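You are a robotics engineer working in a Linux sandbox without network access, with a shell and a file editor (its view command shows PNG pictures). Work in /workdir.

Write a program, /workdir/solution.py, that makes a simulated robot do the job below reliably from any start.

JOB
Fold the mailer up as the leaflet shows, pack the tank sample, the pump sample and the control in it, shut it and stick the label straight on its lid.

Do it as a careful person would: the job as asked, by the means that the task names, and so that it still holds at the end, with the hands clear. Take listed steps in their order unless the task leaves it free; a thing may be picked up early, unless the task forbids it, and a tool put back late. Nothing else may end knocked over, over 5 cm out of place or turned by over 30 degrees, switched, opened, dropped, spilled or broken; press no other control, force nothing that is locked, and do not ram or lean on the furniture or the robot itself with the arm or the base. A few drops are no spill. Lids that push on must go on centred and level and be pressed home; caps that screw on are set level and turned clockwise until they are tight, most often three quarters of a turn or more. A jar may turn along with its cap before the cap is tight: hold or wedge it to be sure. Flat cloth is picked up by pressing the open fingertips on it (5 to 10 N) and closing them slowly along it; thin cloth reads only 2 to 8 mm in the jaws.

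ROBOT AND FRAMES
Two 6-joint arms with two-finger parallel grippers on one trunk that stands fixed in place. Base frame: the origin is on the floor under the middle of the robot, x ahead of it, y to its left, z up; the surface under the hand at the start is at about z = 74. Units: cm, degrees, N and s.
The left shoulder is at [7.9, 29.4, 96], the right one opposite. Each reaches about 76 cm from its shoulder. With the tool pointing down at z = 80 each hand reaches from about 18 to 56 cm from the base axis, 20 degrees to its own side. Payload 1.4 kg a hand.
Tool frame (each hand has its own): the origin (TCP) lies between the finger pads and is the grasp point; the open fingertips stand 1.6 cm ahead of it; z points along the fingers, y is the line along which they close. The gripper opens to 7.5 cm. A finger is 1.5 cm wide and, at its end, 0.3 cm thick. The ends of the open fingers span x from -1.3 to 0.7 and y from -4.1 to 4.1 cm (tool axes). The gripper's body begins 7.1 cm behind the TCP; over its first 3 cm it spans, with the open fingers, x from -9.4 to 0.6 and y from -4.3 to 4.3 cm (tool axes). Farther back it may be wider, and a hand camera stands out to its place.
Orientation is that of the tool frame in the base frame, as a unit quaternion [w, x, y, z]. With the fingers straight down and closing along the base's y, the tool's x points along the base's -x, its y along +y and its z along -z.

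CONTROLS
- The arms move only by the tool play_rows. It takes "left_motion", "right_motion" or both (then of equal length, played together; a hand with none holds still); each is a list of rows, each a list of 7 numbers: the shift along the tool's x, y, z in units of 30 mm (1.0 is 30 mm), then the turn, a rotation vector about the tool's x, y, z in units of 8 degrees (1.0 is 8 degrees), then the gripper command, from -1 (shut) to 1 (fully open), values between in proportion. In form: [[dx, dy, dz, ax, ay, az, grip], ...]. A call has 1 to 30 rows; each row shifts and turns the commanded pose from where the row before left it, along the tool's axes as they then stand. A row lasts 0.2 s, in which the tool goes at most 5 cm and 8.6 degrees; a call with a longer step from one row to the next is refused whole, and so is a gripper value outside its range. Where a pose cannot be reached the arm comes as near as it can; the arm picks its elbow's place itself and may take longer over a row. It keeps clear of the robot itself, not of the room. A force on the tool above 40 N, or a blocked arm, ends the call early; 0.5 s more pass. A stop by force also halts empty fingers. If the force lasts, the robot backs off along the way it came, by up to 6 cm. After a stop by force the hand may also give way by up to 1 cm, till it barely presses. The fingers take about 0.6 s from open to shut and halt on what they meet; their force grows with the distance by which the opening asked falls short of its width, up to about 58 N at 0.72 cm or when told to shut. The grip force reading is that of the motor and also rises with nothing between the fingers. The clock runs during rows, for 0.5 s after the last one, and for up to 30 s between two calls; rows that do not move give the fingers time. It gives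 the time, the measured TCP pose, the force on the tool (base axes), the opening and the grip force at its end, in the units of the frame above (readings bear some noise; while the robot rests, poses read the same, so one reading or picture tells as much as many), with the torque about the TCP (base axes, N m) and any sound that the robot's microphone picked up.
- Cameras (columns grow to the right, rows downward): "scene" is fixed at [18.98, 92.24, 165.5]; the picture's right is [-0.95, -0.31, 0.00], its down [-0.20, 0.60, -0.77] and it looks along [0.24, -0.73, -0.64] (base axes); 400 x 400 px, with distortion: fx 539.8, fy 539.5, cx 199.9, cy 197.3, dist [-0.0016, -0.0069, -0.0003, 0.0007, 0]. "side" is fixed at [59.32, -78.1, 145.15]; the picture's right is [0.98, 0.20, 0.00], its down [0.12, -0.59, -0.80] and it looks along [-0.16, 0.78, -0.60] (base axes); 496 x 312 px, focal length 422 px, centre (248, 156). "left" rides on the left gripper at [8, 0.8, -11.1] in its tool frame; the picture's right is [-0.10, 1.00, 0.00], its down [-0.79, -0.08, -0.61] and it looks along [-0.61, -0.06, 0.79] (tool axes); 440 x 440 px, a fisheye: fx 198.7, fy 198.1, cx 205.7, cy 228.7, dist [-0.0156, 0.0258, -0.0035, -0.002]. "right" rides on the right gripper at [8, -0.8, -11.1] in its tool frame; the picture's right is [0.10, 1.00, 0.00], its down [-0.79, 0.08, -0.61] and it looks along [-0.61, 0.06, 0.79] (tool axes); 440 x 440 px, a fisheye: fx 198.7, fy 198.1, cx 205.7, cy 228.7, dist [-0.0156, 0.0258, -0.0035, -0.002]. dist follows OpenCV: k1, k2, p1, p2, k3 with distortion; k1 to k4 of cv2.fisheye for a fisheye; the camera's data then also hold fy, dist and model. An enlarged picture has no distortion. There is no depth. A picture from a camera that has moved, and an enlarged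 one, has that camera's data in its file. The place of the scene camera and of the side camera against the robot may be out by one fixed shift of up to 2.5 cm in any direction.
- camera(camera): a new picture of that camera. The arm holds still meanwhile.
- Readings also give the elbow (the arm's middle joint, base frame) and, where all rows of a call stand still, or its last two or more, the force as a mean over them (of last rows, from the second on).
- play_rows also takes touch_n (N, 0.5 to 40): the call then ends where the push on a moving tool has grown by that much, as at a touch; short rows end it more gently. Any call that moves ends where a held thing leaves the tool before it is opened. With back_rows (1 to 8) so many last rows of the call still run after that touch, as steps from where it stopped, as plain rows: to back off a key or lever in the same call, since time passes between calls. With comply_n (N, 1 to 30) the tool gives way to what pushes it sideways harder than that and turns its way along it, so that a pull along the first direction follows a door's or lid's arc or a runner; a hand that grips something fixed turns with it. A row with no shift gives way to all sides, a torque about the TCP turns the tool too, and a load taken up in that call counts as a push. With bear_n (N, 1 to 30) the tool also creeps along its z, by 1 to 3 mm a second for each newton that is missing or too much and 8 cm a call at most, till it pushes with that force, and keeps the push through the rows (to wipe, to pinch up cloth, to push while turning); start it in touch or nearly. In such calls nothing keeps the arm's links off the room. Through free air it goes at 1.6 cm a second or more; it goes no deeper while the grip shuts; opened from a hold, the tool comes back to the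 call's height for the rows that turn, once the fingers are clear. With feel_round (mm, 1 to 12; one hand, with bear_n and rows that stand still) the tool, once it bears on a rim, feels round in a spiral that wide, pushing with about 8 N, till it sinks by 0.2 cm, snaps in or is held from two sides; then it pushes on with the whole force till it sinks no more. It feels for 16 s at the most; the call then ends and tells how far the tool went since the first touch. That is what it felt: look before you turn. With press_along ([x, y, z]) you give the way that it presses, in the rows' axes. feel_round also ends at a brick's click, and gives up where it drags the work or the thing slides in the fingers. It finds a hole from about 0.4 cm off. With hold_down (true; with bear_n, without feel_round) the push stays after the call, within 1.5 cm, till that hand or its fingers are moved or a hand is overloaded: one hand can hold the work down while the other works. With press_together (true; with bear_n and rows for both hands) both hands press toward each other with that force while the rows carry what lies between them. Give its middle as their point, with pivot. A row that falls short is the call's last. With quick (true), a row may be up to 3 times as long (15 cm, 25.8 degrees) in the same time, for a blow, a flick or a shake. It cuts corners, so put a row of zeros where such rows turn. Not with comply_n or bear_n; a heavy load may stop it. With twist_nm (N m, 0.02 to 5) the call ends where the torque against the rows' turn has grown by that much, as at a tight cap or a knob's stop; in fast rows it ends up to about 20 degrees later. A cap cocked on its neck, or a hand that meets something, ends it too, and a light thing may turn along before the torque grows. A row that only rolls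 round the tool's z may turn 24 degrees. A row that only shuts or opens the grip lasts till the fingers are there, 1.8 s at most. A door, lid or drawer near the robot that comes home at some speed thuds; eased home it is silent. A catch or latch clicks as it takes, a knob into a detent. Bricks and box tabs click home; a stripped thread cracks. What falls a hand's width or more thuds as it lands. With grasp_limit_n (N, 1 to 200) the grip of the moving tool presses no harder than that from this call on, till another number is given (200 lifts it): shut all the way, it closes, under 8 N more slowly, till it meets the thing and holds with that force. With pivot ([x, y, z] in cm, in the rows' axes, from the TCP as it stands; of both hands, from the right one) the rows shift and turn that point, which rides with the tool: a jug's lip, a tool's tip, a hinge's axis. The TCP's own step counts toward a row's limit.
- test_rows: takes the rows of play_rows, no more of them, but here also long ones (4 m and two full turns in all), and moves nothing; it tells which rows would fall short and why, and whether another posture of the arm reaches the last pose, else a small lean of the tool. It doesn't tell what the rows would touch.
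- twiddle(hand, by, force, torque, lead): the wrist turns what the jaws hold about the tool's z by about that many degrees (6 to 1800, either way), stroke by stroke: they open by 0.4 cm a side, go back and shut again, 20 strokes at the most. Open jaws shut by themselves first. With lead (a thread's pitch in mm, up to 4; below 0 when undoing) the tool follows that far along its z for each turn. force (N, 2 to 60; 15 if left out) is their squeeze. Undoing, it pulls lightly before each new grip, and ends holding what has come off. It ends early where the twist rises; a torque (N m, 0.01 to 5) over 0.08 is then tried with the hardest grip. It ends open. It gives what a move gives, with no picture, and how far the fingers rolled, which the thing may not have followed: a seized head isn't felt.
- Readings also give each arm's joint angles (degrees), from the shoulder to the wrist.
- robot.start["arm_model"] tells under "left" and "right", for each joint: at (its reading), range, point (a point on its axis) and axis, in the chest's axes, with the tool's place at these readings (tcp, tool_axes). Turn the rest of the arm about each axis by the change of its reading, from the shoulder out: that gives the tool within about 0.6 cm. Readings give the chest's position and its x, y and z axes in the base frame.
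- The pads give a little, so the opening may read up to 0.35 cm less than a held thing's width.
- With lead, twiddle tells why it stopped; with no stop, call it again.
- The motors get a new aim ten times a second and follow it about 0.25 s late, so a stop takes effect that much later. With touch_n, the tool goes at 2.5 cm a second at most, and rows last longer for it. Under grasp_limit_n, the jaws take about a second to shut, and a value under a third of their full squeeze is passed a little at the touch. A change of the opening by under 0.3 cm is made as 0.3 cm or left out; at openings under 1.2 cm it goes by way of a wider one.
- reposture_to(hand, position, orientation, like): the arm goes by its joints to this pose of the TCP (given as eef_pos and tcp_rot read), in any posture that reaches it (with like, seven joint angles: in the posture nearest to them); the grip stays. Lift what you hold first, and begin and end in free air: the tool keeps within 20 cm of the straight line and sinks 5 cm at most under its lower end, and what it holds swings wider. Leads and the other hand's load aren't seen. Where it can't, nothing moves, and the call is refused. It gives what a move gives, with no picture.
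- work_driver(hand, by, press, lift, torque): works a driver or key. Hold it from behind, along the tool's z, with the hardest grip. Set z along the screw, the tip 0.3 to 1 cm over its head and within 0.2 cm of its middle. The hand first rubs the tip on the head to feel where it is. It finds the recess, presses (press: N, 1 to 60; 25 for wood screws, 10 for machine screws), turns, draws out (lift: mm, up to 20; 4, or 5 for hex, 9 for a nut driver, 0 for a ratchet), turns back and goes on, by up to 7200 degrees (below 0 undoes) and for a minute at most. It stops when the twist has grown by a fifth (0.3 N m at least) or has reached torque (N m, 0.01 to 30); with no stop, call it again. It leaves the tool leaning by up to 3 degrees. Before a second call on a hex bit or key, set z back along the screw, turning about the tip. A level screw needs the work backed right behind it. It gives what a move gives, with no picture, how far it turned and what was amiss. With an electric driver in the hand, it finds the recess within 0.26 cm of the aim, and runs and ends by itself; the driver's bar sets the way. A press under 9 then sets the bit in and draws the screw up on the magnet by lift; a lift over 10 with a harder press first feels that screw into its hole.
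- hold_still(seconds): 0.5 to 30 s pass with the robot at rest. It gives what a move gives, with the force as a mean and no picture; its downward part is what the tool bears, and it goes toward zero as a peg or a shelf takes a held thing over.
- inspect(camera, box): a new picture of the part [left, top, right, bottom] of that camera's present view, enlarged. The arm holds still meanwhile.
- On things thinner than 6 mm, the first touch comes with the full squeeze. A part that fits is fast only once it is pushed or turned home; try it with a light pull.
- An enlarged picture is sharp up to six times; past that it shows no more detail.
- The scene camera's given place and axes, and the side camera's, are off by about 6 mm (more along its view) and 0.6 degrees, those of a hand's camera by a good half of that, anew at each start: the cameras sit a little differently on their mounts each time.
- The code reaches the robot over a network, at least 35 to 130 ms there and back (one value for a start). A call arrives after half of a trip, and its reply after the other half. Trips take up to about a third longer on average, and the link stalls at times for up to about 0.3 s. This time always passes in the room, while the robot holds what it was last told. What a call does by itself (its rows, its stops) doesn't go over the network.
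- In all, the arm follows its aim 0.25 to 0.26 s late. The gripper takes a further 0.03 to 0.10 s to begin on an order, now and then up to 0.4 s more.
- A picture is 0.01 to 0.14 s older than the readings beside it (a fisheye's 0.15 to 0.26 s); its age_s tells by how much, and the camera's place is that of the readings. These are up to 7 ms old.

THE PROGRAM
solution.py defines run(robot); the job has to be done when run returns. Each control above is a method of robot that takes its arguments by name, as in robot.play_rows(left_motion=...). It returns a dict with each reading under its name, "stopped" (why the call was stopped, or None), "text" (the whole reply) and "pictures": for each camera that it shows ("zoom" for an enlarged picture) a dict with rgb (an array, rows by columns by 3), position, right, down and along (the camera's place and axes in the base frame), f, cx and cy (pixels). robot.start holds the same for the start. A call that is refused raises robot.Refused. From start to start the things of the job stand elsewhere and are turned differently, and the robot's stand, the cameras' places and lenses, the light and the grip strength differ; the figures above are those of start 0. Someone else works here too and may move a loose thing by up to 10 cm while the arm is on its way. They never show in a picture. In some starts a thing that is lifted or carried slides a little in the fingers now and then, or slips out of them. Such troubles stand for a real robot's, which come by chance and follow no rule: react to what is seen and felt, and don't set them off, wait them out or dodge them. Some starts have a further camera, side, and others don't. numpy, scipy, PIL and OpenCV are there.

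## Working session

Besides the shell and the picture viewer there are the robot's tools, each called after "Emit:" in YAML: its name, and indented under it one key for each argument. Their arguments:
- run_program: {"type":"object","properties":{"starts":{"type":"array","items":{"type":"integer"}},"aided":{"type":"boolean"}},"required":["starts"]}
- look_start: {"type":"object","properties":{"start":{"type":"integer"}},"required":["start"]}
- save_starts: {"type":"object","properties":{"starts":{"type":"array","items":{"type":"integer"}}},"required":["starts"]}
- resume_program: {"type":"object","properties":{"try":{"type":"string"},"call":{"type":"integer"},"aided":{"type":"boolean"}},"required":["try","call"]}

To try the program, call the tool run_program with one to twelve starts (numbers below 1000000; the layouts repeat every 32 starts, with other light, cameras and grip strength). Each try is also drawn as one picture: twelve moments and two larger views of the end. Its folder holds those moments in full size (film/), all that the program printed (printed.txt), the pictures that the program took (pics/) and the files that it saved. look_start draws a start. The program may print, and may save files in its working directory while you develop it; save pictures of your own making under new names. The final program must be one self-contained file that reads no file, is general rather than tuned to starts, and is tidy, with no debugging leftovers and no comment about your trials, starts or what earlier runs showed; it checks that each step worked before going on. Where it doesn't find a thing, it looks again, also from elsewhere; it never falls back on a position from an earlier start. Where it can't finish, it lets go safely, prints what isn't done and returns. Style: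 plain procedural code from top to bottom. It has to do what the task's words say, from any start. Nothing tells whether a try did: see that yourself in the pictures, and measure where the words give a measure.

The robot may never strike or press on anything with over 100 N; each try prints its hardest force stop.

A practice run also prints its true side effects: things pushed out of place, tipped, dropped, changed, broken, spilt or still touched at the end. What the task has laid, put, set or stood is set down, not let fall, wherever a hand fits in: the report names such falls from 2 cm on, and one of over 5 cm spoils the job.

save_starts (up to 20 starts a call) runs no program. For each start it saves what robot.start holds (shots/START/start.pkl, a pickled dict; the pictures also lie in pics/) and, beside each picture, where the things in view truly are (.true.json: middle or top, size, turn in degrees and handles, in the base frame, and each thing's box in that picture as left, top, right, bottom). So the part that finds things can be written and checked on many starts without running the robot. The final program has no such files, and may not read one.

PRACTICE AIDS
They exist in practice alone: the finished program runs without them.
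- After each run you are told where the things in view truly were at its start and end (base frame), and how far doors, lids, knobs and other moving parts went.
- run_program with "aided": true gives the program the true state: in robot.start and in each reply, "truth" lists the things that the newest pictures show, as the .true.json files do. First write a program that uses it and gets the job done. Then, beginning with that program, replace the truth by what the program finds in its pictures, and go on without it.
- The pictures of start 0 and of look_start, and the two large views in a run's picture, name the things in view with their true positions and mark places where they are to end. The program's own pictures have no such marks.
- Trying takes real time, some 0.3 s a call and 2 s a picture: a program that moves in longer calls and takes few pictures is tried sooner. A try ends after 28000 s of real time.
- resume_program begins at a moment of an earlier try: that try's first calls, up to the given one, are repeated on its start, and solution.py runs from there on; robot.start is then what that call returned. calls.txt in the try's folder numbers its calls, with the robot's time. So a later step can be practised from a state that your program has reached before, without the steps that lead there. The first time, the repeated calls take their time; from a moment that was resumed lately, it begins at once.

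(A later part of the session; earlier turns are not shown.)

```bash
cd /workdir; cat src/c_survey.py src/d_mailer.py src/d_room.py src/d_sight.py
```

```text
# ---------------------------------------------------------------- finding the blank

def blue_score(rgb):
    """1 where a picture shows blue card, -1 where it shows something else, 0 where it is too dark to tell."""
    f = cv2.GaussianBlur(rgb.astype(np.float32), (0, 0), 0.8)
    tint = (f[..., 2] - f[..., 0]) / (f[..., 2] + f[..., 0] + 20)
    score = np.clip((tint - 0.13) / 0.06, -1, 1)
    return np.where((score < 0) & (f.max(2) < 55), 0, score).astype(np.float32)


def table_map(view, image, z=TABLE):
    """An image of a view laid onto a level plane: rows along x from 0, columns along y from -60, 0.5 cm apart."""
    x, y = np.mgrid[0:100:0.5, -60:70:0.5]
    points = np.column_stack([x.ravel(), y.ravel(), np.full(x.size, z)])
    u = project(view, points)
    seen = in_picture(view, u) & ((points - view['p']) @ view['R'][:, 2] > 0)
    return (sample(image, u) * seen).reshape(x.shape).astype(np.float32)


def search_blank(views, yaws):
    """The pose at which the blank's shape fits the blue in the views best, and the share of it that they show."""
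    blue = np.clip(sum(table_map(view, blue_score(view['rgb'])) for view in views), -1, 1)
    half = np.array([p for run_ in OUTLINE for p in run_])
    outline = np.vstack([half, half[::-1] * (-1, 1)])
    best = (-np.inf, None)
    for yaw in yaws:
        shape = np.zeros((121, 121), np.float32)
        cv2.fillPoly(shape, [np.int32(np.round((outline @ spin(UP, yaw)[:2, :2].T * 2 + 60)[:, ::-1]))], 1)
        scores = cv2.filter2D(blue, -1, 2 * shape - cv2.dilate(shape, np.ones((9, 9))), borderType=cv2.BORDER_CONSTANT)
        i, j = np.unravel_index(np.argmax(scores), scores.shape)
        if scores[i, j] / shape.sum() > best[0]:
            best = scores[i, j] / shape.sum(), vec(i / 2, j / 2 - 60, wrap(yaw))
    return best[1], best[0]


def aimed_at_blank(view):
    """The view moved over the table till the blank shows where it is taken to lie."""
    seen, _ = search_blank([view], K['pose'][2] + np.arange(-12, 13, 3))
    (a, A), (b, B) = frame_of(seen), frame_of(K['pose'])
    return dict(view, p=b + B @ A.T @ (view['p'] - a), R=B @ A.T @ view['R'])


def within_reach(hand, p, R, room=6):
    """The place nearest to p, toward the hand's shoulder, at which the tool can stand like this."""
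    toward = unit(vec(14, 30 * SIDE[hand], p[2]) - p)
    return next((p + toward * d for d in range(0, 30, 2) if slack(hand, p + toward * d, R) > room), None)


def parking(hand, swing=None):
    """The stop at which a hand waits, with its arm swung out to the side by so many degrees."""
    out, foot = spin(UP, SIDE[hand] * (K['swing'][hand] if swing is None else swing)), vec(8, 29.5 * SIDE[hand], 98)
    return foot + out @ vec(18, 10.5 * SIDE[hand], 0), out @ tool(-UP, (-1, 0.3 * SIDE[hand], 0)), OPEN


def best_swing(hand):
    """The swing at which a waiting arm hides least of the table from the fixed cameras."""
    table = np.mgrid[28:64:4.0, -30:35:4.0, TABLE:TABLE + 7:6.0].reshape(3, -1).T

    def shown(swing):
        arms = arm_balls(hand, posture(hand, *parking(hand, swing)[:2])[0], OPEN, 1)
        return sum(share_shown(dict(aim_of(camera), arms=arms), table) for camera in K['fixed']) - 0.001 * swing

    return max((0, 25, 50, 75), key=shown)


def park(*hands):
    for hand in hands:
        if np.linalg.norm(K['goal'][hand][0] - parking(hand)[0]) > 1:
            travel(hand, parking(hand), rest=1)


def way_out(hand):
    """Stops by which a hand that is high over the table goes to wait."""
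    return [parking(hand, swing) for swing in np.linspace(0, K['swing'][hand], 3)]


# Stands of a hand over the blank: the fingers' lean ahead and inward, the camera's azimuth and the height.
STANDS = ((0.1, 0.1, 170, 17), (0.7, 0.1, 180, 13), (0.5, 0.7, 130, 13), (0, 0.9, 90, 13), (0, 0.1, 95, 13), (0.3, 0.4, 215, 13))


def survey(hand, stands):
    """Look at the flat blank from several sides, to learn where the hand truly is."""
    side, views, count = SIDE[hand], [], len(K['sights'])
    follow(hand, way_out(hand)[::-1])
    for ahead, inward, azimuth, height in stands:
        R = tool((ahead, -side * inward, -1), (cos(azimuth), side * sin(azimuth), 0))
        p = within_reach(hand, 0.6 * place(0, 3, 0) + 0.4 * vec(43, 0, TABLE) + vec(-3, 3 * side, height), R)
        if p is None or not move(hand, p, R, OPEN, rest=1):
            continue
        views.append(look(hand))
        if sight_blank(aimed_at_blank(views[-1]), (16, 10, 6, 3, 2)):
            calibrate()
    if len(views) > 3:
        K['tips'][hand] = fingertip_shift(views)
        calibrate()
    follow(hand, way_out(hand), rest=1)
    need(len(K['sights']) - count >= 0.6 * len(stands), f'the {hand} camera does not make out the blank')


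def overview(hand):
    """A hand's view from high over its own side of the table."""
    travel(hand, (vec(38, 25 * SIDE[hand], 96), tool((0.35, 0, -1), (-1, 0, 0)), OPEN), rest=1)
    return look(hand)


def calibrate_on_blank():
    """Find the flat blank, and use it to bring both arms and the fixed cameras into one frame."""
    K.update(sights=[], tips={}, error={hand: ERROR_MEAN.copy() for hand in HANDS}, swing={hand: best_swing(hand) for hand in HANDS})
    for hand in HANDS:
        resume_from_reading(hand)
    play({hand: way_out(hand) for hand in HANDS}, rest=1)
    views = fixed_views()
    K['pose'], share = search_blank(views, np.arange(0, 360, 4))
    if share < 0.7:
        K['pose'], share = search_blank(views + [overview(hand) for hand in HANDS], np.arange(0, 360, 4))
        park(*HANDS)
    need(share > 0.4, 'the blank is not in view')
    for hand, stands in (('left', STANDS[1:]), ('right', STANDS), ('left', STANDS[:1])):
        survey(hand, stands)
    need(max(sight['misfit'] for sight in K['sights']) < 5, 'the blank did not lie still')
    for camera in list(K['fixed']):
        view = look(camera, place(0, 5, 0), 60)
        fitted, _, count = fit_camera_to_blank(aimed_at_blank(view), K['pose'], (10, 6, 3, 2), 0.03)
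        K['fixed'][camera] = np.r_[fitted['p'] - view['p'], rotvec(fitted['R'] @ view['R'].T)]
        if count < 50:
            del K['fixed'][camera]


# ---------------------------------------------------------------- the mailer's panels

def both_sides(half):
    return half + [(-x, y) for x, y in half[::-1]]


# Each panel on the flat blank: what it hangs on, a point of its crease, the way outward from it, and its outline.
PANELS = {'base': (None, (0, 0), (0, 0), both_sides([(8.79, -5.15), (8.79, 5.15)])),
          'front': ('base', (0, -5.15), (0, -1), both_sides([(8.5, -10.87), (8.5, -5.15)])),
          'back': ('base', (0, 5.15), (0, 1), both_sides([(8.5, 5.15), (8.5, 10.95)])),
          'lid': ('back', (0, 10.95), (0, 1), both_sides([(7.7, 10.95), (7.7, 20.9)])),
          'tuck': ('lid', (0, 20.9), (0, 1), both_sides([(7.27, 20.9), (7.27, 23.7), (7.1, 24.55), (6.62, 25.28),
                                                         (5.9, 25.76), (5.07, 25.93)]))}
for side_name, s_ in (('right', 1), ('left', -1)):
    for name_, parent_, hinge_, outline_ in (
            ('front ear', 'front', (8.48, -8), [(8.48, -10.7), (10.67, -10.53), (13.2, -9.07), (13.2, -5.78), (8.48, -5.45)]),
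            ('back ear', 'back', (8.48, 8), [(8.48, 5.45), (13.2, 5.78), (13.2, 9.07), (10.67, 10.53), (8.48, 10.7)]),
            ('outer', 'base', (8.79, 0), [(8.79, -5.25), (14.6, -5.25), (14.6, 5.25), (8.79, 5.25)]),
            ('top', side_name + ' outer', (14.6, 0), [(14.6, -4.9), (15.24, -4.85), (15.24, 4.85), (14.6, 4.9)]),
            ('inner', side_name + ' top', (15.24, 0), [(15.24, -4.82), (20.88, -4.53), (20.88, 4.53), (15.24, 4.82)]),
            ('wing', 'lid', (7.64, 16), [(7.64, 11.2), (8.9, 11.45), (9.95, 12.1), (11.0, 13.1), (11.9, 14.25),
                                         (12.6, 15.35), (12.6, 18.41), (7.64, 20.25)])):
        PANELS[side_name + ' ' + name_] = (parent_, (s_ * hinge_[0], hinge_[1]), (s_, 0), [(s_ * x, y) for x, y in outline_][::s_])
ACROSS = {'right': 1, 'left': -1}
SPRING = 20


def panel_frame(name, folds=None, base=None):
    """Origin and axes that take a point of the flat blank (z from the card's middle) to where it is on a panel."""
    parent, hinge, outward, _ = PANELS[name]
    if parent is None:
        origin, axes = frame_of(K['pose']) if base is None else base
        return origin + axes[:, 2] * CARD / 2, axes
    origin, axes = panel_frame(parent, folds, base)
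    angle = folds[name] if folds and name in folds else K['folds'].get(name, 0.0)
    fold, hinge = spin((outward[1], -outward[0], 0), angle), vec(*hinge, 0)
    return origin + axes @ (hinge - fold @ hinge), axes @ fold


def panel_frames(pose, folds):
    """The frames of all panels at once."""
    origin, axes = frame_of(pose)
    frames = {'base': (origin + UP * CARD / 2, axes)}
    for name, (parent, hinge, outward, _) in list(PANELS.items())[1:]:
        (origin, axes), hinge = frames[parent], vec(*hinge, 0)
        fold = turn(vec(outward[1], -outward[0], 0) * np.radians(folds.get(name, 0.0)))
        frames[name] = origin + axes @ (hinge - fold @ hinge), axes @ fold
    return frames


def on_panel(name, x, y, z=0.0, folds=None, base=None):
    origin, axes = panel_frame(name, folds, base)
    return origin + axes @ vec(x, y, z)


def place(x, y, z):
    """A point given in the mailer's frame."""
    origin, axes = frame_of(K['pose'])
    return origin + axes @ vec(x, y, z)


def way(x, y, z):
    """A direction given in the mailer's frame."""
    return frame_of(K['pose'])[1] @ vec(x, y, z)


def tip_at(point, R, opening=SHUT, finger=0, depth=1.6):
    """The stop at which a fingertip (finger 1 or -1 by its side along the tool's y, 0 for the middle) is at a point."""
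    return point - R @ vec(0, finger * opening / 2, depth), R, opening


# ---------------------------------------------------------------- room to move

# A finger and the rest of the hand as balls (x, y, z, radius) in the tool frame.
FINGER_BALLS = np.array([(0, 0.1, 1.0, 0.7), (-0.5, 0.2, -0.2, 1.1), (-1.1, 0.3, -1.6, 1.7), (-0.6, 0.8, -3.6, 1.5),
                         (-3.2, 0.3, -3.7, 1.7), (-0.7, 1.3, -5.7, 1.7), (-3.5, 0.7, -5.9, 1.7), (-6, 0.4, -6, 1.5)])
HAND_BALLS = np.array([(x, y, -8.6, 2.2) for x in (-7.6, -4.4, -1.2) for y in (-2.8, 0, 2.8)]
                      + [(-4.4, 0, z, 3.5) for z in (-12.5, -15.5, -18.5)] + [(2, 0, -13.3, 1.3), (5, 0, -12.3, 1.3), (8, 0, -11.3, 2.2)])
TRUNK = (vec(0, 0, TABLE), np.eye(3), vec(-20, -70, -20), vec(17, 70, 10))
PANEL_GRIDS = {name: np.array([(x, y, 0) for x in np.linspace(low[0], high[0], int((high[0] - low[0]) / 3.5) + 2)
                               for y in np.linspace(low[1], high[1], int((high[1] - low[1]) / 3.5) + 2)])
               for name, panel in PANELS.items() for low, high in [(np.min(panel[3], 0), np.max(panel[3], 0))]}
JAR_RADIUS, JAR_HEIGHT, FEEDER_HEIGHT = 1.8, 3.4, 7.5


def hand_balls(p, R, opening):
    finger = FINGER_BALLS + (0, opening / 2, 0, 0)
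    balls = np.vstack([finger, finger * (1, -1, 1, 1), HAND_BALLS])
    return np.column_stack([p + balls[:, :3] @ R.T, balls[:, 3]])


def arm_balls(hand, q, opening, first=2):
    """The hand and the arm's links from a joint on, as balls."""
    a, A, points, _ = forward(hand, q)
    links = np.vstack([np.linspace(points[j], points[j + 1], 7 if j < 3 else 3) for j in range(first, 5)])
    return np.vstack([hand_balls(*true_pose(hand, a, A, q), opening), np.column_stack([links, np.full(len(links), 4.3)])])


def jar_block(spot):
    return vec(*spot[:2], TABLE), np.eye(3), vec(-JAR_RADIUS, -JAR_RADIUS, 0), vec(JAR_RADIUS, JAR_RADIUS, JAR_HEIGHT)


def feeder_block():
    return (*frame_of(K['label']), vec(-6, -4, 0), vec(6, 10.3, FEEDER_HEIGHT))


def standing_things():
    """The feeder and the jars that stand on the table, as blocks: origin, axes, lowest and highest corner."""
    return [jar_block(spot) for spot in K['jars'].values()] + ([] if K['label'] is None else [feeder_block()])


def mailer_blocks():
    return [(*frame, vec(*np.min(PANELS[name][3], 0), -0.2), vec(*np.max(PANELS[name][3], 0), 0.2))
            for name, frame in panel_frames(K['pose'], K['folds']).items()]


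def mailer_balls(base=None, folds=None):
    """The mailer as small balls."""
    points = np.vstack([origin + PANEL_GRIDS[name] @ axes.T for name in PANELS for origin, axes in [panel_frame(name, folds, base)]])
    return np.column_stack([points, np.full(len(points), 0.2)])


def moved(balls, pose):
    """Balls that were laid out with the mailer at the origin, for the mailer at a pose."""
    return np.column_stack([balls[:, :3] @ spin(UP, pose[2]).T + (pose[0], pose[1], 0), balls[:, 3]])


def gap(balls, blocks):
    """The least distance from balls to blocks."""
    origin, axes, low, high = (np.array(part) for part in zip(*blocks))
    local = np.einsum('bnk,bkj->bnj', balls[None, :, :3] - origin[:, None], axes)
    beyond = np.maximum(np.maximum(low[:, None] - local, local - high[:, None]), 0)
    return (np.linalg.norm(beyond, axis=2) - balls[:, 3]).min()


def gap_between(balls, others):
    return (np.linalg.norm(balls[:, None, :3] - others[None, :, :3], axis=2) - balls[:, 3:] - others[:, 3]).min()


def travel(hand, stop, *further, hanging=0.0, **options):
    """Take a hand to a stop round whatever is in the way, and on through further stops. Something may hang from its tips."""
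    fell_behind(hand)
    blocks = standing_things() + mailer_blocks() + [TRUNK]
    other = arm_balls(OTHER[hand], reading(OTHER[hand])[2], width(OTHER[hand]))
    opening = K['opening'][hand]
    wide = max(opening, stop[2] or 0)

    def room(q):
        balls = arm_balls(hand, q, wide)
        if hanging:
            p, R = true_pose(hand, *forward(hand, q)[:2], q)
            balls = np.vstack([balls, np.r_[p + R[:, 2] * hanging, hanging]])
        return min(gap(balls, blocks), (balls[:, 2] - balls[:, 3]).min() - TABLE, gap_between(balls, other) - 1.5)

    def squeeze(postures):
        """By how much a way through postures comes too near to anything, but for what its ends force on it."""
        steps = np.vstack([np.linspace(a, b, int(np.abs(b - a).max() / 0.07) + 2) for a, b in zip(postures, postures[1:])])
        rooms, along = np.array([room(q) for q in steps]), np.r_[0, np.cumsum(np.abs(np.diff(steps, axis=0)).max(1))]
        return (np.minimum(np.minimum(rooms[0] + 5 * along, rooms[-1] + 5 * (along[-1] - along)), 3.0) - rooms).max()

    (a, A), (b, B, _) = K['goal'][hand], stop
    leave = {'': [], 'back': [(a - 7 * A[:, 2], A)], 'up': [(a + 7 * UP, A)], 'high': [(a - 4 * A[:, 2] + 13 * UP, A)]}
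    enter = {'': [], 'back': [(b - 7 * B[:, 2], B)], 'up': [(b + 7 * UP, B)], 'high': [(b - 4 * B[:, 2] + 13 * UP, B)]}
    leave, enter = ({key: [posture(hand, *via) for via in vias] for key, vias in ends.items()} for ends in (leave, enter))
    ways = [first + last for first in leave.values() for last in enter.values()]
    ways = sorted(ways, key=len) + [first + [posture(hand, *parking(hand, 0)[:2])] + last for first in leave.values() for last in enter.values()]
    start, (end, miss), best = K['command'][hand][2], posture(hand, b, B), (np.inf, None)
    need(miss < 1.5, f'the {hand} hand cannot reach where it has to go')
    for vias in ways:
        if best[0] > 0.4 and all(miss < 0.5 for _, miss in vias):
            postures = [start] + [q for q, _ in vias] + [end]
            best = min(best, (squeeze(postures), postures), key=lambda way_: way_[0])
    if best[0] > 1.0:
        print('   squeeze', hand, round(best[0], 1))
    steps = [q for a, b in zip(best[1], best[1][1:]) for q in np.linspace(a, b, int(np.abs(b - a).max() / 0.13) + 2)[1:]]
    stops = [(*true_pose(hand, *forward(hand, q)[:2], q), opening if 2 * k < len(steps) else stop[2]) for k, q in enumerate(steps[:-1])]
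    follow(hand, stops + [stop, *further], **{'speed': 4, **options})
    if fell_behind(hand):
        follow(hand, [stop, *further][-1:], speed=2, rest=1)


# ---------------------------------------------------------------- seeing the folded mailer

def rim(outline, spacing):
    """Points along a panel's outline, each with the way along it and the way outward."""
    corners, rows = np.array(outline, float), []
    for a, b in zip(corners, np.roll(corners, -1, 0)):
        d, count = unit(b - a), int(np.linalg.norm(b - a) / spacing) + 1
        out = vec(d[1], -d[0]) * np.sign(vec(d[1], -d[0]) @ (a - corners.mean(0)))
        rows += [[(*(a + (b - a) * k / count), 0), (*d, 0), (*out, 0)] for k in range(count)]
    return np.array(rows)


COARSE_RIMS = {name: rim(panel[3], 2.5)[:, 0] for name, panel in PANELS.items()}
FINE_RIMS = {name: rim(panel[3], 0.5) for name, panel in PANELS.items()}


def face_toward(view, origin, axes):
    """The origin of that face of a panel which a camera sees."""
    return origin + axes[:, 2] * CARD / 2 * np.sign((view['p'] - origin) @ axes[:, 2])


def silhouette(view, frames):
    mask = np.zeros(view['rgb'].shape[:2], np.uint8)
    rims = [face_toward(view, origin, axes) + COARSE_RIMS[name] @ axes.T for name, (origin, axes) in frames.items()]
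    pixels = np.int32(np.clip(project(view, np.vstack(rims)), -2000, 2000) * 16)
    for part in np.split(pixels, np.cumsum([len(points) for points in rims])[:-1]):
        cv2.fillPoly(mask, [part], 1, shift=4)
    return mask


def unhidden(view, blocks=()):
    """The pixels of a view that neither the arms nor the given blocks cover."""
    h, w = view['rgb'].shape[:2]
    mask = in_picture(view, np.mgrid[:w, :h].T.reshape(-1, 2)).reshape(h, w).astype(np.uint8)
    for *centre, radius in view['arms']:
        ray = centre - view['p']
        distance = np.linalg.norm(ray)
        if distance > radius + 2 and ray @ view['R'][:, 2] > 0.1 * distance:
            u, v = unit(cross(ray, view['R'][:, 0] + 0.1)), unit(cross(ray, cross(ray, view['R'][:, 0] + 0.1)))
            ring = [centre + (radius + 0.02 + 0.005 * distance) * (u * cos(a) + v * sin(a)) for a in range(0, 360, 36)]
            cv2.fillPoly(mask, [np.int32(np.clip(project(view, ring), -2000, 2000))], 0)
    for origin, axes, low, high in blocks:
        corners = origin + np.array(np.meshgrid(*zip(low - 0.4, high + 0.4))).reshape(3, -1).T @ axes.T
        if ((corners - view['p']) @ view['R'][:, 2]).min() > 0:
            cv2.fillConvexPoly(mask, cv2.convexHull(np.int32(np.clip(project(view, corners), -2000, 2000))), 0)
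    return mask


def tint_of(rgb):
    f = cv2.GaussianBlur(rgb.astype(np.float32), (0, 0), 0.7)
    return (f[..., 2] - f[..., 0]) / (f[..., 2] + f[..., 0] + 20)


def prepared(view):
    """A view with what the fit needs. Its score is the area (cm2) of a pixel, counted for blue card and against all else."""
    free, tint = unhidden(view, standing_things()), tint_of(view['rgb'])
    near = (cv2.dilate(silhouette(view, panel_frames(K['pose'], K['folds'])), np.ones((61, 61))) > 0) & (free > 0)
    plain = tint[near & (tint < 0.17)]
    limit = np.clip(np.median(plain) if len(plain) else 0, -0.1, 0.08) * 0.55 + 0.16
    size = np.linalg.norm(place(0, 0, 3) - view['p']) / view['f'][0]
    return dict(view, free=free, blue=blueness(view['rgb']), card=np.clip((tint - limit) / 0.07, -1, 1), size=size,
                score=np.clip((tint - limit) / 0.07, -1, 1) * free * np.float32(size ** 2))


def overlap(views, frames):
    return sum(float(view['score'][silhouette(view, frames) > 0].sum()) for view in views)


def edge_marks(view, frames, reach):
    """Points of the panels on the silhouette's edge, where the picture shows that edge, and at how many it could have."""
    mask, marks = silhouette(view, frames), []
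    for name, (origin, axes) in frames.items():
        local = FINE_RIMS[name][:, 0] + FINE_RIMS[name][:, 1] * 0.1 + (face_toward(view, origin, axes) - origin) @ axes
        u, n = picture_normals(view, origin + local @ axes.T, FINE_RIMS[name][:, 1] @ axes.T, FINE_RIMS[name][:, 2] @ axes.T)
        edge = in_picture(view, u) & (sample(mask, u + 1.8 * n) + sample(mask, u + 4 * n) == 0) & (sample(mask, u - 3 * n) > 0)
        if edge.any():
            found, fall, _ = find_steps(view['blue'], u[edge], n[edge], reach)
            good = (fall > 6) & (sample(view['card'], found - 2.5 * n[edge]) > 0.3) & (sample(view['card'], found + 3 * n[edge]) < 0)
            free = sample(view['free'], found + 2 * n[edge]) * sample(view['free'], found - n[edge]) > 0
            marks.append((view, name, local[edge][good & free], found[good & free], n[edge][good & free], free.sum()))
    return marks


def fit_mailer(views, doubts, shift_doubt=0.6):
    """Fit the mailer's pose and the angles of some creases (name: doubt in degrees) to views.

    Returns whether they show the blue and the edges that are then to be expected."""
    views, names = [prepared(view) for view in views], list(doubts)
    guess = np.r_[K['pose'], [K['folds'].get(name, 0.0) for name in names]]
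    spread = np.r_[shift_doubt, shift_doubt, 4 * shift_doubt, [doubts[name] for name in names]]

    def frames_at(x):
        return panel_frames(x[:3], {**K['folds'], **dict(zip(names, x[3:]))})

    def worth(x):
        return overlap(views, frames_at(x)) - 0.6 * (((x - guess) / spread) ** 2).sum()

    def misfit(x, marks):
        frames = frames_at(x)
        return np.concatenate([((project(view, frames[name][0] + local @ frames[name][1].T) - found) * n).sum(1) * view['size'] / 0.3
                               for view, name, local, found, n, _ in marks] + [(x - guess) / spread * 0.5])

    x = guess.copy()
    for trials in (np.linspace(-2.5, 2.5, 11), np.linspace(-1, 1, 7), np.linspace(-0.3, 0.3, 5)):
        for step in np.diag(spread):
            x = max((x + k * step for k in trials), key=worth)
    for reach in (0.7, 0.45, 0.3):
        marks = [mark for view in views for mark in edge_marks(view, frames_at(x), float(np.clip(round(reach / view['size']), 2, 9)))]
        fit = least_squares(misfit, x, args=(marks,), loss='cauchy', f_scale=0.6, x_scale=spread, diff_step=None, max_nfev=8)
        x = fit.x
    K['pose'] = x[:3]
    K['folds'].update(zip(names, x[3:]))
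    masks = [silhouette(view, frames_at(x)) > 0 for view in views]
    shown = sum((view['score'][mask] > 0).sum() for view, mask in zip(views, masks))
    blue = shown / max(1, sum(view['free'][mask].sum() for view, mask in zip(views, masks)))
    edges = (np.abs(fit.fun[:-len(x)]) < 1).sum() / max(40, sum(mark[-1] for mark in marks))
    K['quality'] = blue, edges, sum(mark[-1] for mark in marks)
    return blue > 0.75 and edges > 0.55


def peek(hand):
    """Take a free hand to where its camera has the mailer in view."""
    side = SIDE[hand]
    R = tool((0.25, -0.35 * side, -1), (-1, 0.8 * side, 0))
    travel(hand, (within_reach(hand, place(0, 0, 18) + vec(-5, 15 * side, 0), R), R, OPEN), rest=1)


def refit(*free_hands, **doubts):
    """Look where the mailer is now, and at the creases named (with _ for a space). It may have been moved a good way.

    A free hand goes to look if the cameras show too little of it."""
    doubts = {name.replace('_', ' '): doubt for name, doubt in doubts.items()}
    pose, folds, points = K['pose'], dict(K['folds']), mailer_balls()[:, :3]
    if free_hands and sum(showing(points).values()) < 0.7:
        peek(free_hands[0])
    views = views_of(points)
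    for shift_doubt in (0.8, 4.0, 6.0):
        K['pose'], K['folds'] = pose, dict(folds)
        if shift_doubt > 5:
            for hand in free_hands[:1]:
                peek(hand)
            views = fixed_views() + [look(hand) for hand in HANDS if hand in showing(points)]
            if folds.get('back', 0) < 20:
                K['pose'] = search_blank(views, np.arange(0, 360, 4))[0]
        if views and shift_doubt > 1:
            fit_mailer(views, {}, shift_doubt)
        if views and fit_mailer(views, doubts, 0.8):
            return
    K['pose'], K['folds'] = pose, folds
    raise Trouble('the mailer does not look as it should')
```

```bash
cd /workdir; cat src/e_fold.py
```

```text
# ---------------------------------------------------------------- holding the mailer

def leaning(hand, outward, forward=0.0, camera=(0, -1, 0)):
    """Tool axes with the hand leaning out to its own side and the fingers pointing toward the lid by so many degrees."""
    return tool(way(-ACROSS[hand] * tan(outward), tan(forward), -1), way(*camera))


def upright_tool(hand, outward, forward=0.0):
    """Tool axes with the jaws closing from front to back and the camera on the hand's own side."""
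    return leaning(hand, outward, forward, (ACROSS[hand], 0, 0))


def side_tool(hand, lean, tilt=21.0, base=None):
    """Tool axes with the jaws closing across the mailer, the hand leaning out to its own side and toward the front."""
    axes = frame_of(K['pose'])[1] if base is None else base[1]
    return axes @ tool((-ACROSS[hand] * sin(lean) * cos(tilt), sin(tilt), -cos(lean) * cos(tilt)), (0, -1, 0))


def backed(stop, by, opening=None):
    """A stop drawn back along the fingers."""
    return stop[0] - by * stop[1][:, 2], stop[1], stop[2] if opening is None else opening


def aloft(pose, height, roll):
    """The base's frame when it is lifted and rolled left side up."""
    origin, axes = frame_of(pose)
    return origin + height * UP, axes @ spin((0, 1, 0), roll)


def wall_grip(fold, base=None):
    """The stop at which the right hand holds the front wall from above."""
    origin, axes = panel_frame('front', {'front': fold}, base)
    return origin + axes @ vec(5, -8.75, 0), axes @ tool((-sin(20), cos(20), 0), (1, 0, 0)), 0


def back_grip(fold, base=None):
    """The stop at which the left hand has the back wall's corner between its fingers, from the side."""
    origin, axes = panel_frame('back', {'back': fold}, base)
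    return origin + axes @ vec(-7.7, 10, 0), axes @ tool((cos(28), -sin(28), 0), (0, -1, 0)), 0


def side_grip(base=None):
    """The stop at which the right hand holds its finished side wall from above."""
    return tip_at(on_panel('base', 8.47, 0, 1.35, base=base), side_tool('right', 0, 25, base), 0)


def note_grip(hand):
    """Keep where the holding hand is in the mailer's frame. Under a push the arm gives a little more than it reads."""
    (origin, axes), (p, R) = frame_of(K['pose']), where(hand)
    K['holder'], K['grip'] = hand, (axes.T @ (p - 0.06 * K['push'][hand][:3] - origin), axes.T @ R)


def carrying(base):
    """The stop at which the holding hand has the mailer's base at a frame."""
    origin, axes = base
    return origin + axes @ K['grip'][0], axes @ K['grip'][1], 0


def take(hand, stop, opening, run_up):
    """Come in along the fingers and shut them on card."""
    travel(hand, backed(stop, run_up, opening))
    follow(hand, [backed(stop, 1, opening)], speed=2)
    settle(hand)
    follow(hand, [backed(stop, 0, opening), stop], rest=3)
    need(width(hand) > 0.08, f'the {hand} hand shut on nothing')


def let_go(hand):
    shift(hand, 0, push=0)
    set_jaws(hand, np.clip(width(hand) + 1.2, 3, OPEN), grasp_limit_n=200)
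    shift(hand, -8 * K['goal'][hand][1][:, 2])
    if K['holder'] == hand:
        K['holder'] = None


def hold_mailer(hand):
    """Let a hand hold the mailer down: the left one by the back wall, the right one by its side wall."""
    if K['holder'] != hand:
        refit(hand, back=5)
        take(hand, back_grip(K['folds']['back']) if hand == 'left' else side_grip(), 3.5, 7)
        if hand == 'left':
            follow(hand, [back_grip(88)])
            K['folds']['back'] = 88
        shift(hand, 0, push=-10 * UP)
        if K['holder']:
            let_go(OTHER[hand])
        note_grip(hand)


def check_hold(**doubts):
    refit(OTHER[K['holder']], **doubts)
    note_grip(K['holder'])


def slide(pose):
    """Slide the mailer to a pose by the wall that is held."""
    hand = K['holder']
    if np.linalg.norm((pose - K['pose']) / (1.5, 1.5, 5)) > 1:
        follow(hand, [carrying(aloft(K['pose'], 0.3, 0))], push=0)
        follow(hand, [carrying(aloft(pose, 0.3, 0))], speed=2, turning=5, carrying=True)
        follow(hand, [carrying(frame_of(pose))], push=-10 * UP, rest=1)
        K['pose'] = pose
        check_hold()


# ---------------------------------------------------------------- front and back wall

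# Rows for which a crease is kept folded so that it takes its set, and the share of the angle that then stays.
DWELL, SET = 24, 0.585


def pry_stops(start):
    """Stops at which the rear fingertip pins the base, and the front one comes down, takes the wall's edge and lifts it."""
    inset = min(2.0, 7.1 - 5.72 * cos(start))
    pin = place(3.5, inset - 5.15, CARD)

    def stop(rock, opening):
        return tip_at(pin, tool(way(0, -sin(rock - 2.3), -cos(rock - 2.3)), way(1, 0, 0)), opening, -1)

    edges = [vec(inset + 5.72 * cos(fold), 5.72 * sin(fold)) for fold in np.linspace(start, start + (24 if start < 4 else 46), 7)]
    rocks = [np.degrees(np.arctan2(edge[1], edge[0]) - np.arctan2(edges[0][1], edges[0][0])) for edge in edges]
    return [stop(0, OPEN)] + [stop(rock, edge @ vec(cos(rock), sin(rock))) for rock, edge in zip(rocks, edges)]


def pry_front_wall():
    """One fingertip pins the base, the other one takes the wall's edge and lifts it by rocking the hand."""
    hand, start = 'right', max(0, K['folds'].get('front', 0.0))
    (p, R, _), *rocking = pry_stops(start)
    travel(hand, (p + 5 * UP, R, OPEN), (p + 1.5 * UP, R, OPEN))
    move(hand, p + 0.7 * UP, speed=0.4)
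    settle(hand)
    K['contact'][hand] = vec(0, -1.5 if start < 4 else -3.5, 1.6)
    follow(hand, [(p, R, OPEN)] * 2, speed=0.4, push=-16 * UP)
    follow(hand, [backed(rocking[0], 0, 0)], grasp_limit_n=12, rest=1)
    K['contact'][hand] = vec(0, -3.3, 1.6)
    K['folds']['front'] = np.interp(start, (0, 5, 18, 26, 45), (6, 16, 30, 50, 62))
    follow(hand, [backed(stop, 0, 0) for stop in rocking[1:]], push=-23 * UP, turning=4)
    p, R = where(hand)
    pin = p + R @ vec(0, -width(hand) / 2, 1.6)
    follow(hand, [tip_at(pin + 0.4 * UP, R, opening, -1) for opening in np.linspace(width(hand), OPEN, 4)[1:]]
           + [tip_at(pin + 9 * UP, rocking[0][1], OPEN, -1)], push=0, rest=1, grasp_limit_n=200)
    K['contact'][hand] = vec(0, 0, 1.6)


# The blank on its way from tipped up to set down: shift toward the lid, turn, height, roll, front wall, back wall.
TIPPED, NEARLY, DOWN = (-3, 31, 6.6, 26, 68, 0), (-1, 10, 2.6, 10, 75, 50), (0, 0, 0, 0, 75, 80)


def tipping(site, shift_, yaw, height, roll, front, back):
    """The base's frame, the folds and the stops of both hands at a moment of raising the walls."""
    base = aloft(beside(site, 0, shift_, yaw), height, roll)
    return base, {'front': front, 'back': back}, {'right': wall_grip(front, base), 'left': back_grip(back, base)}


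def tip_and_fork(site):
    """Tip the blank up by its front wall, take the back wall from the side and fold it well over. That hand keeps its hold."""
    fold = K['folds']['front'] + 8
    (p, R, _), up = wall_grip(fold), panel_frame('front', {'front': fold})[1] @ vec(0, -1, 0)
    travel('right', (p + 4.5 * up, R, 3.5))
    move('right', p + 0.5 * up, speed=1.5)
    settle('right')
    follow('right', [(p, R, 3.5), (p, R, 0)], rest=2)
    need(width('right') > 0.08, 'the right hand missed the front wall')
    stops = [tipping(site, *TIPPED[:2], height, roll, *TIPPED[4:])[2] for height, roll in ((0.5, 0), (2, 2), (4.3, 12), TIPPED[2:4])]
    K['way_down'] = [stop['right'] for stop in stops[::-1]]
    follow('right', [wall_grip(TIPPED[4])] + K['way_down'][::-1], speed=1.5, turning=4, rest=1, carrying=True)
    K['pose'] = beside(site, 0, *TIPPED[:2])
    settle('right')
    shift('right', 0)
    fork = stops[-1]['left']
    p, R, _ = backed(fork, 8.5)
    travel('left', (p + 6 * UP, R, 5), (p, R, 5))
    follow('left', [backed(fork, 0, 5)], speed=2)
    set_jaws('left', 0)
    need(width('left') > 0.08, 'the left hand missed the back wall')
    stops = [tipping(site, *moment)[2] for moment in lerp(TIPPED, NEARLY, 4) + lerp(NEARLY, DOWN, 3)]
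    play({hand: [stop[hand] for stop in stops] for hand in HANDS}, speed=2, turning=6, rest=1)
    K.update(pose=site, way_down=[])
    p, R, _ = backed(stops[-1]['right'], 6)
    follow('right', [backed(stops[-1]['right'], 0, 3)] * 2 + [(p, R, 3), (p + way(14, 0, 5), R, 3)])
    follow('left', [back_grip(fold) for fold in (95, 115, 130)], push=5 * way(0, -0.5, -1), turning=6, rest=DWELL)
    follow('left', [back_grip(fold) for fold in (115, 100, 88)], push=-8 * UP, turning=6)
    K['folds'].update(front=K['folds']['front'] + 3, back=88)
    note_grip('left')


# Points on the lower part of a finger, from its pad outward, in the tool frame.
FINGER_END = np.array([(x, y, 1.6 - up) for up in np.arange(0, 4.1, 0.25) for x, y in (
    (0.65, 0), (-0.55 - 0.86 * up, 0), (0.65, 0.2 + 0.186 * up + 0.24 * max(up - 2.85, 0)), (-0.55 - 0.86 * up, 0.2 + 0.07 * up))])


def touching(name, x, y, R, folds, fingers=(1, -1)):
    """Where the fingertips are when the given fingers, with their tips over a point of a panel, just touch its outside."""
    origin, axes = panel_frame(name, folds)
    tip = origin + axes @ vec(x, y, 0)
    points = (tip + np.vstack([FINGER_END * (1, f, 1) - (0, 0, 1.6) for f in fingers]) @ R.T - origin) @ axes
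    outline = np.float32(PANELS[name][3])
    depth = max(z for u, v, z in points if cv2.pointPolygonTest(outline, (u, v), False) >= 0)
    return tip - (depth + CARD / 2) * axes[:, 2]


def sweep(hand, name, stop_at, fold, end, most, rest=0):
    """Push a flap round its crease, no faster than the soft arm follows, while the holding hand takes up the push."""
    other, outward = OTHER[hand], PANELS[name][2]
    crease = panel_frame(name)[1] @ vec(outward[1], -outward[0], 0)
    for _ in range(int((end - fold) / 10) + 4):
        behind = 15 * lag(hand)[:3] @ panel_frame(name, {name: fold})[1][:, 2]
        if fold == end and behind < 5:
            break
        ahead = min(np.clip(24 - behind, 5, 18), end - fold)
        fold = min(fold + ahead + 1e-6, end)
        stop, push = stop_at(fold), needed_push(hand, most * np.interp(fold, (70, 110), (0.4, 1)))
        push[:3] = spin(crease, ahead) @ push[:3]
        level, arm = push[:3] * (1, 1, 0), (stop[0] - K['goal'][other][0]) / 100
        brace = np.r_[K['push'][other][2] * UP - 0.5 * level, -0.5 * cross(arm, level)[2] * UP]
        play({hand: [stop], other: [(*K['goal'][other], None)]}, push={hand: push, other: brace}, speed=0.8)
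    if rest:
        shift(hand, 0, rest=rest)
    K['folds'][name] = SET * end


def ease_off(hand, stops, speed=1.0):
    """Let a flap come back slowly along stops."""
    other = OTHER[hand]
    play({hand: stops, other: [(*K['goal'][other], None)] * len(stops)}, push={hand: 0, other: K['push'][other][2] * UP}, speed=speed)


def front_wall_stop(fold):
    R = upright_tool('right', 15, np.interp(fold, (90, 150), (24, 12)))
    return tip_at(touching('front', 2, -9.7, R, {'front': fold}), R)


def crease_front_wall(force):
    """Press the front wall down toward the base with the shut fingers, so that it will stand upright by itself."""
    start = K['folds']['front'] - 15
    travel('right', backed(front_wall_stop(start), 5), front_wall_stop(start), speed=3)
    sweep('right', 'front', front_wall_stop, start, 156, force, DWELL)
    ease_off('right', [front_wall_stop(fold) for fold in (140, 120, 100, 90, 80, 70)])
    follow('right', [backed(front_wall_stop(70), 7)], rest=1)


# ---------------------------------------------------------------- ears and side walls

def back_ear_stop(hand, fold):
    name, R = hand + ' back ear', side_tool(hand, 45, np.interp(fold, (30, 140), (6, 39)))
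    return tip_at(touching(name, ACROSS[hand] * 12.1, 7.4, R, {name: fold, 'back': 88}), R)


def front_ear_stop(hand, fold, backing):
    """The rear finger is low on the ear, so that the wall stays up. Past 50 degrees the other one goes in front of the wall."""
    name, R = hand + ' front ear', upright_tool(hand, np.interp(fold, (0, 30, 90, 140), (36, 45, 45, 31)), np.interp(fold, (50, 100), (20, 0)))
    rear = 1 if R[:, 1] @ way(0, 1, 0) > 0 else -1
    tip = touching(name, ACROSS[hand] * np.interp(fold, (20, 80, 140), (12.4, 11.2, 11.7)), -6.8, R, {name: fold, 'front': 87}, (rear,))
    return tip_at(tip, R, max(SHUT, (tip - place(0, -backing, 0)) @ way(0, 1, 0) * np.interp(fold, (75, 100), (0, 1))), rear)


def fold_back_ear(hand):
    """Sweep the ear round with the shut fingers till it lies near its wall, and hold it there a moment."""
    start = K['folds'].get(hand + ' back ear', 0) - 25
    stop = back_ear_stop(hand, start)
    travel(hand, backed(stop, 5), stop, speed=3)
    sweep(hand, hand + ' back ear', lambda fold: back_ear_stop(hand, fold), start, 148, 8, DWELL)
    ease_off(hand, [back_ear_stop(hand, fold) for fold in (135, 115, 95, 78, 62)])
    follow(hand, [backed(back_ear_stop(hand, 62), 7)], rest=1)


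def ear_grip(fold, opening):
    """The stop at which the right hand has its front ear between the fingers, from above."""
    origin, axes = panel_frame('right front ear', {'right front ear': fold, 'front': 86})
    return tip_at(origin + axes @ vec(11.8, -8.1, 0), axes @ tool((0, 1, 0), (1, 0, 0)), opening)


def break_front_ear():
    """A crease is stiff till it has been folded once, too stiff for the loose wall to stand a push. So take the ear and bend it."""
    start = K['folds'].get('right front ear', 0)
    take('right', ear_grip(start, 0), 3.5, 5)
    follow('right', [ear_grip(fold, 0) for fold in np.linspace(start, 50, 5)[1:]], turning=6, rest=6)
    follow('right', [ear_grip(38, 0), ear_grip(26, 0), ear_grip(26, 3), ear_grip(26, 3), backed(ear_grip(26, 3), 5)], speed=2)
    K['folds']['right front ear'] = 26


def fold_front_ear(hand):
    """Sweep the ear round with one finger and pinch it toward its wall, which that stands upright."""
    if hand == 'right' and K['folds'].get('right front ear', 0) < 20:
        break_front_ear()
    start, inward = min(K['folds'].get(hand + ' front ear', 0) - 35, 20), way(-ACROSS[hand], 0, 0)
    stop = front_ear_stop(hand, start, 7)
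    travel(hand, backed(stop, 5), stop, speed=3)
    follow(hand, [front_ear_stop(hand, fold, 7) for fold in np.linspace(start, 50, 5)[1:]], speed=1, push=inward + way(0, 0.5, 0))
    follow(hand, [front_ear_stop(hand, fold, 7) for fold in (62, 75, 88, 100)], speed=1, push=2 * inward, rest=1)
    follow(hand, [front_ear_stop(hand, *step) for step in lerp((100, 7), (146, 5.2), 4)], speed=0.7, rest=DWELL, push=1.5 * inward)
    follow(hand, [front_ear_stop(hand, *step) for step in lerp((146, 5.2), (110, 5.2), 2) + lerp((110, 5.2), (100, 7), 3)], speed=0.4, push=0)
    p, R, wide = front_ear_stop(hand, 100, 7)
    follow(hand, [(p - 2 * inward, R, wide), backed((p - 2 * inward, R, wide), 8)], rest=1)
    K['folds'][hand + ' front ear'] = SET * 146


def lifted(hand, part):
    """The base's frame when it is so far on the way up, with the hand's side higher."""
    return aloft(K['pose'], 8 * part, -10 * part * ACROSS[hand])


def side_stop(hand, lift, outer, over, a, b, lean=None, opening=None, spare=0.0):
    """The stop at which the fingertips lie on the inner and the outer side wall, a and b from the strip between them."""
    side, base = ACROSS[hand], lifted(hand, lift)
    folds = {hand + ' outer': outer, hand + ' top': over / 2, hand + ' inner': over / 2}
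    upper = on_panel(hand + ' inner', side * (15.24 + a), 0, -CARD / 2 - spare, folds, base)
    chord = (upper - on_panel(hand + ' outer', side * (14.6 - b), 0, -CARD / 2, folds, base)) @ base[1]
    lean = np.degrees(np.arctan2(chord[2], -side * chord[0])) if lean is None else lean
    R = side_tool(hand, lean, np.interp(over, (20, 110), (21, 33)), base)
    finger = 1 if R[:, 1] @ base[1] @ vec(-side * cos(lean), 0, sin(lean)) > 0 else -1
    return tip_at(upper, R, np.linalg.norm(chord) if opening is None else opening, finger)


# Moments of raising a side wall, as values for side_stop.
OUTSIDE, UNDER, TOUCH = (1, 0, 0, 8, 0, 60, 5, 3.0), (1, 0, 0, 3.6, 0, 60, 5, 3.0), (0.7, 10, 6, 3.8, 0, 58, 5, 0.2)
HALF, LEVEL = (0.3, 42, 12, 4, 0, 55, 5, 0.2), (0, 65, 12, 4, 0, 53, 5, 0.2)


def raise_side(hand):
    """Lift the mailer, get the upper finger under the side's flat strip and set the mailer down, so that the strip folds up."""
    other = OTHER[hand]
    p, R, _ = side_stop(hand, *OUTSIDE)
    travel(hand, (p + 5 * UP, R, 5))
    K['way_down'] = [carrying(frame_of(K['pose']))]
    follow(other, [carrying(aloft(K['pose'], 1.5, 0)), carrying(lifted(hand, 1))], push=0, turning=3, speed=1.5, rest=1, carrying=True)
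    follow(hand, [(p, R, 5), side_stop(hand, *UNDER)], speed=2)
    steps = lerp(UNDER, TOUCH, 2) + lerp(TOUCH, HALF, 3) + lerp(HALF, LEVEL, 2)
    play({hand: [side_stop(hand, *step) for step in steps], other: [carrying(lifted(hand, step[0])) for step in steps]}, speed=1.2)
    shift(other, 0, push=-10 * UP)
    K['way_down'] = []
    K['folds'].update({hand + ' outer': 65, hand + ' top': 6, hand + ' inner': 6})


def roll_over(hand):
    """Stand the side wall up, turn its inner half over with the upper finger and squeeze the two halves together."""
    side = ACROSS[hand]
    follow(hand, [side_stop(hand, 0, fold, 10, 4, 0, 54, 5, 0.2) for fold in (77, 88)], speed=1.2, push=2 * way(-side, 0, 0))
    for a, b in (((10, 55), (50, 52)), ((50, 52), (90, 45))):
        follow(hand, [side_stop(hand, 0, 90, over, 4, 0, lean, 5.4, 0.1) for over, lean in lerp(a, b, 3)], speed=1,
               push=4 * way(-side * cos(b[0]), 0, -sin(b[0])), rest=1)
    for a, b in ((90, 125), (125, 155), (155, 180)):
        follow(hand, [side_stop(hand, 0, 90, over, 4, 3.8) for over in np.linspace(a, b, 4)[1:]], speed=1, turning=4,
               push=-(3 + 4 * sin(b)) * UP, rest=1)
    K['folds'].update({hand + ' outer': 90, hand + ' top': 90, hand + ' inner': 90, hand + ' front ear': 90, hand + ' back ear': 90})


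def click_home(hand, clicks):
    """Squeeze the double wall lightly and slide the fingers down on it, which drags its tab into the slot."""
    set_jaws(hand, 0, grasp_limit_n=10, rest=4)
    for force in (12, 18, 24):
        if K['clicks'] == clicks:
            shift(hand, 0, push=-force * UP, rest=2)
    let_go(hand)
    return K['clicks'] > clicks
```

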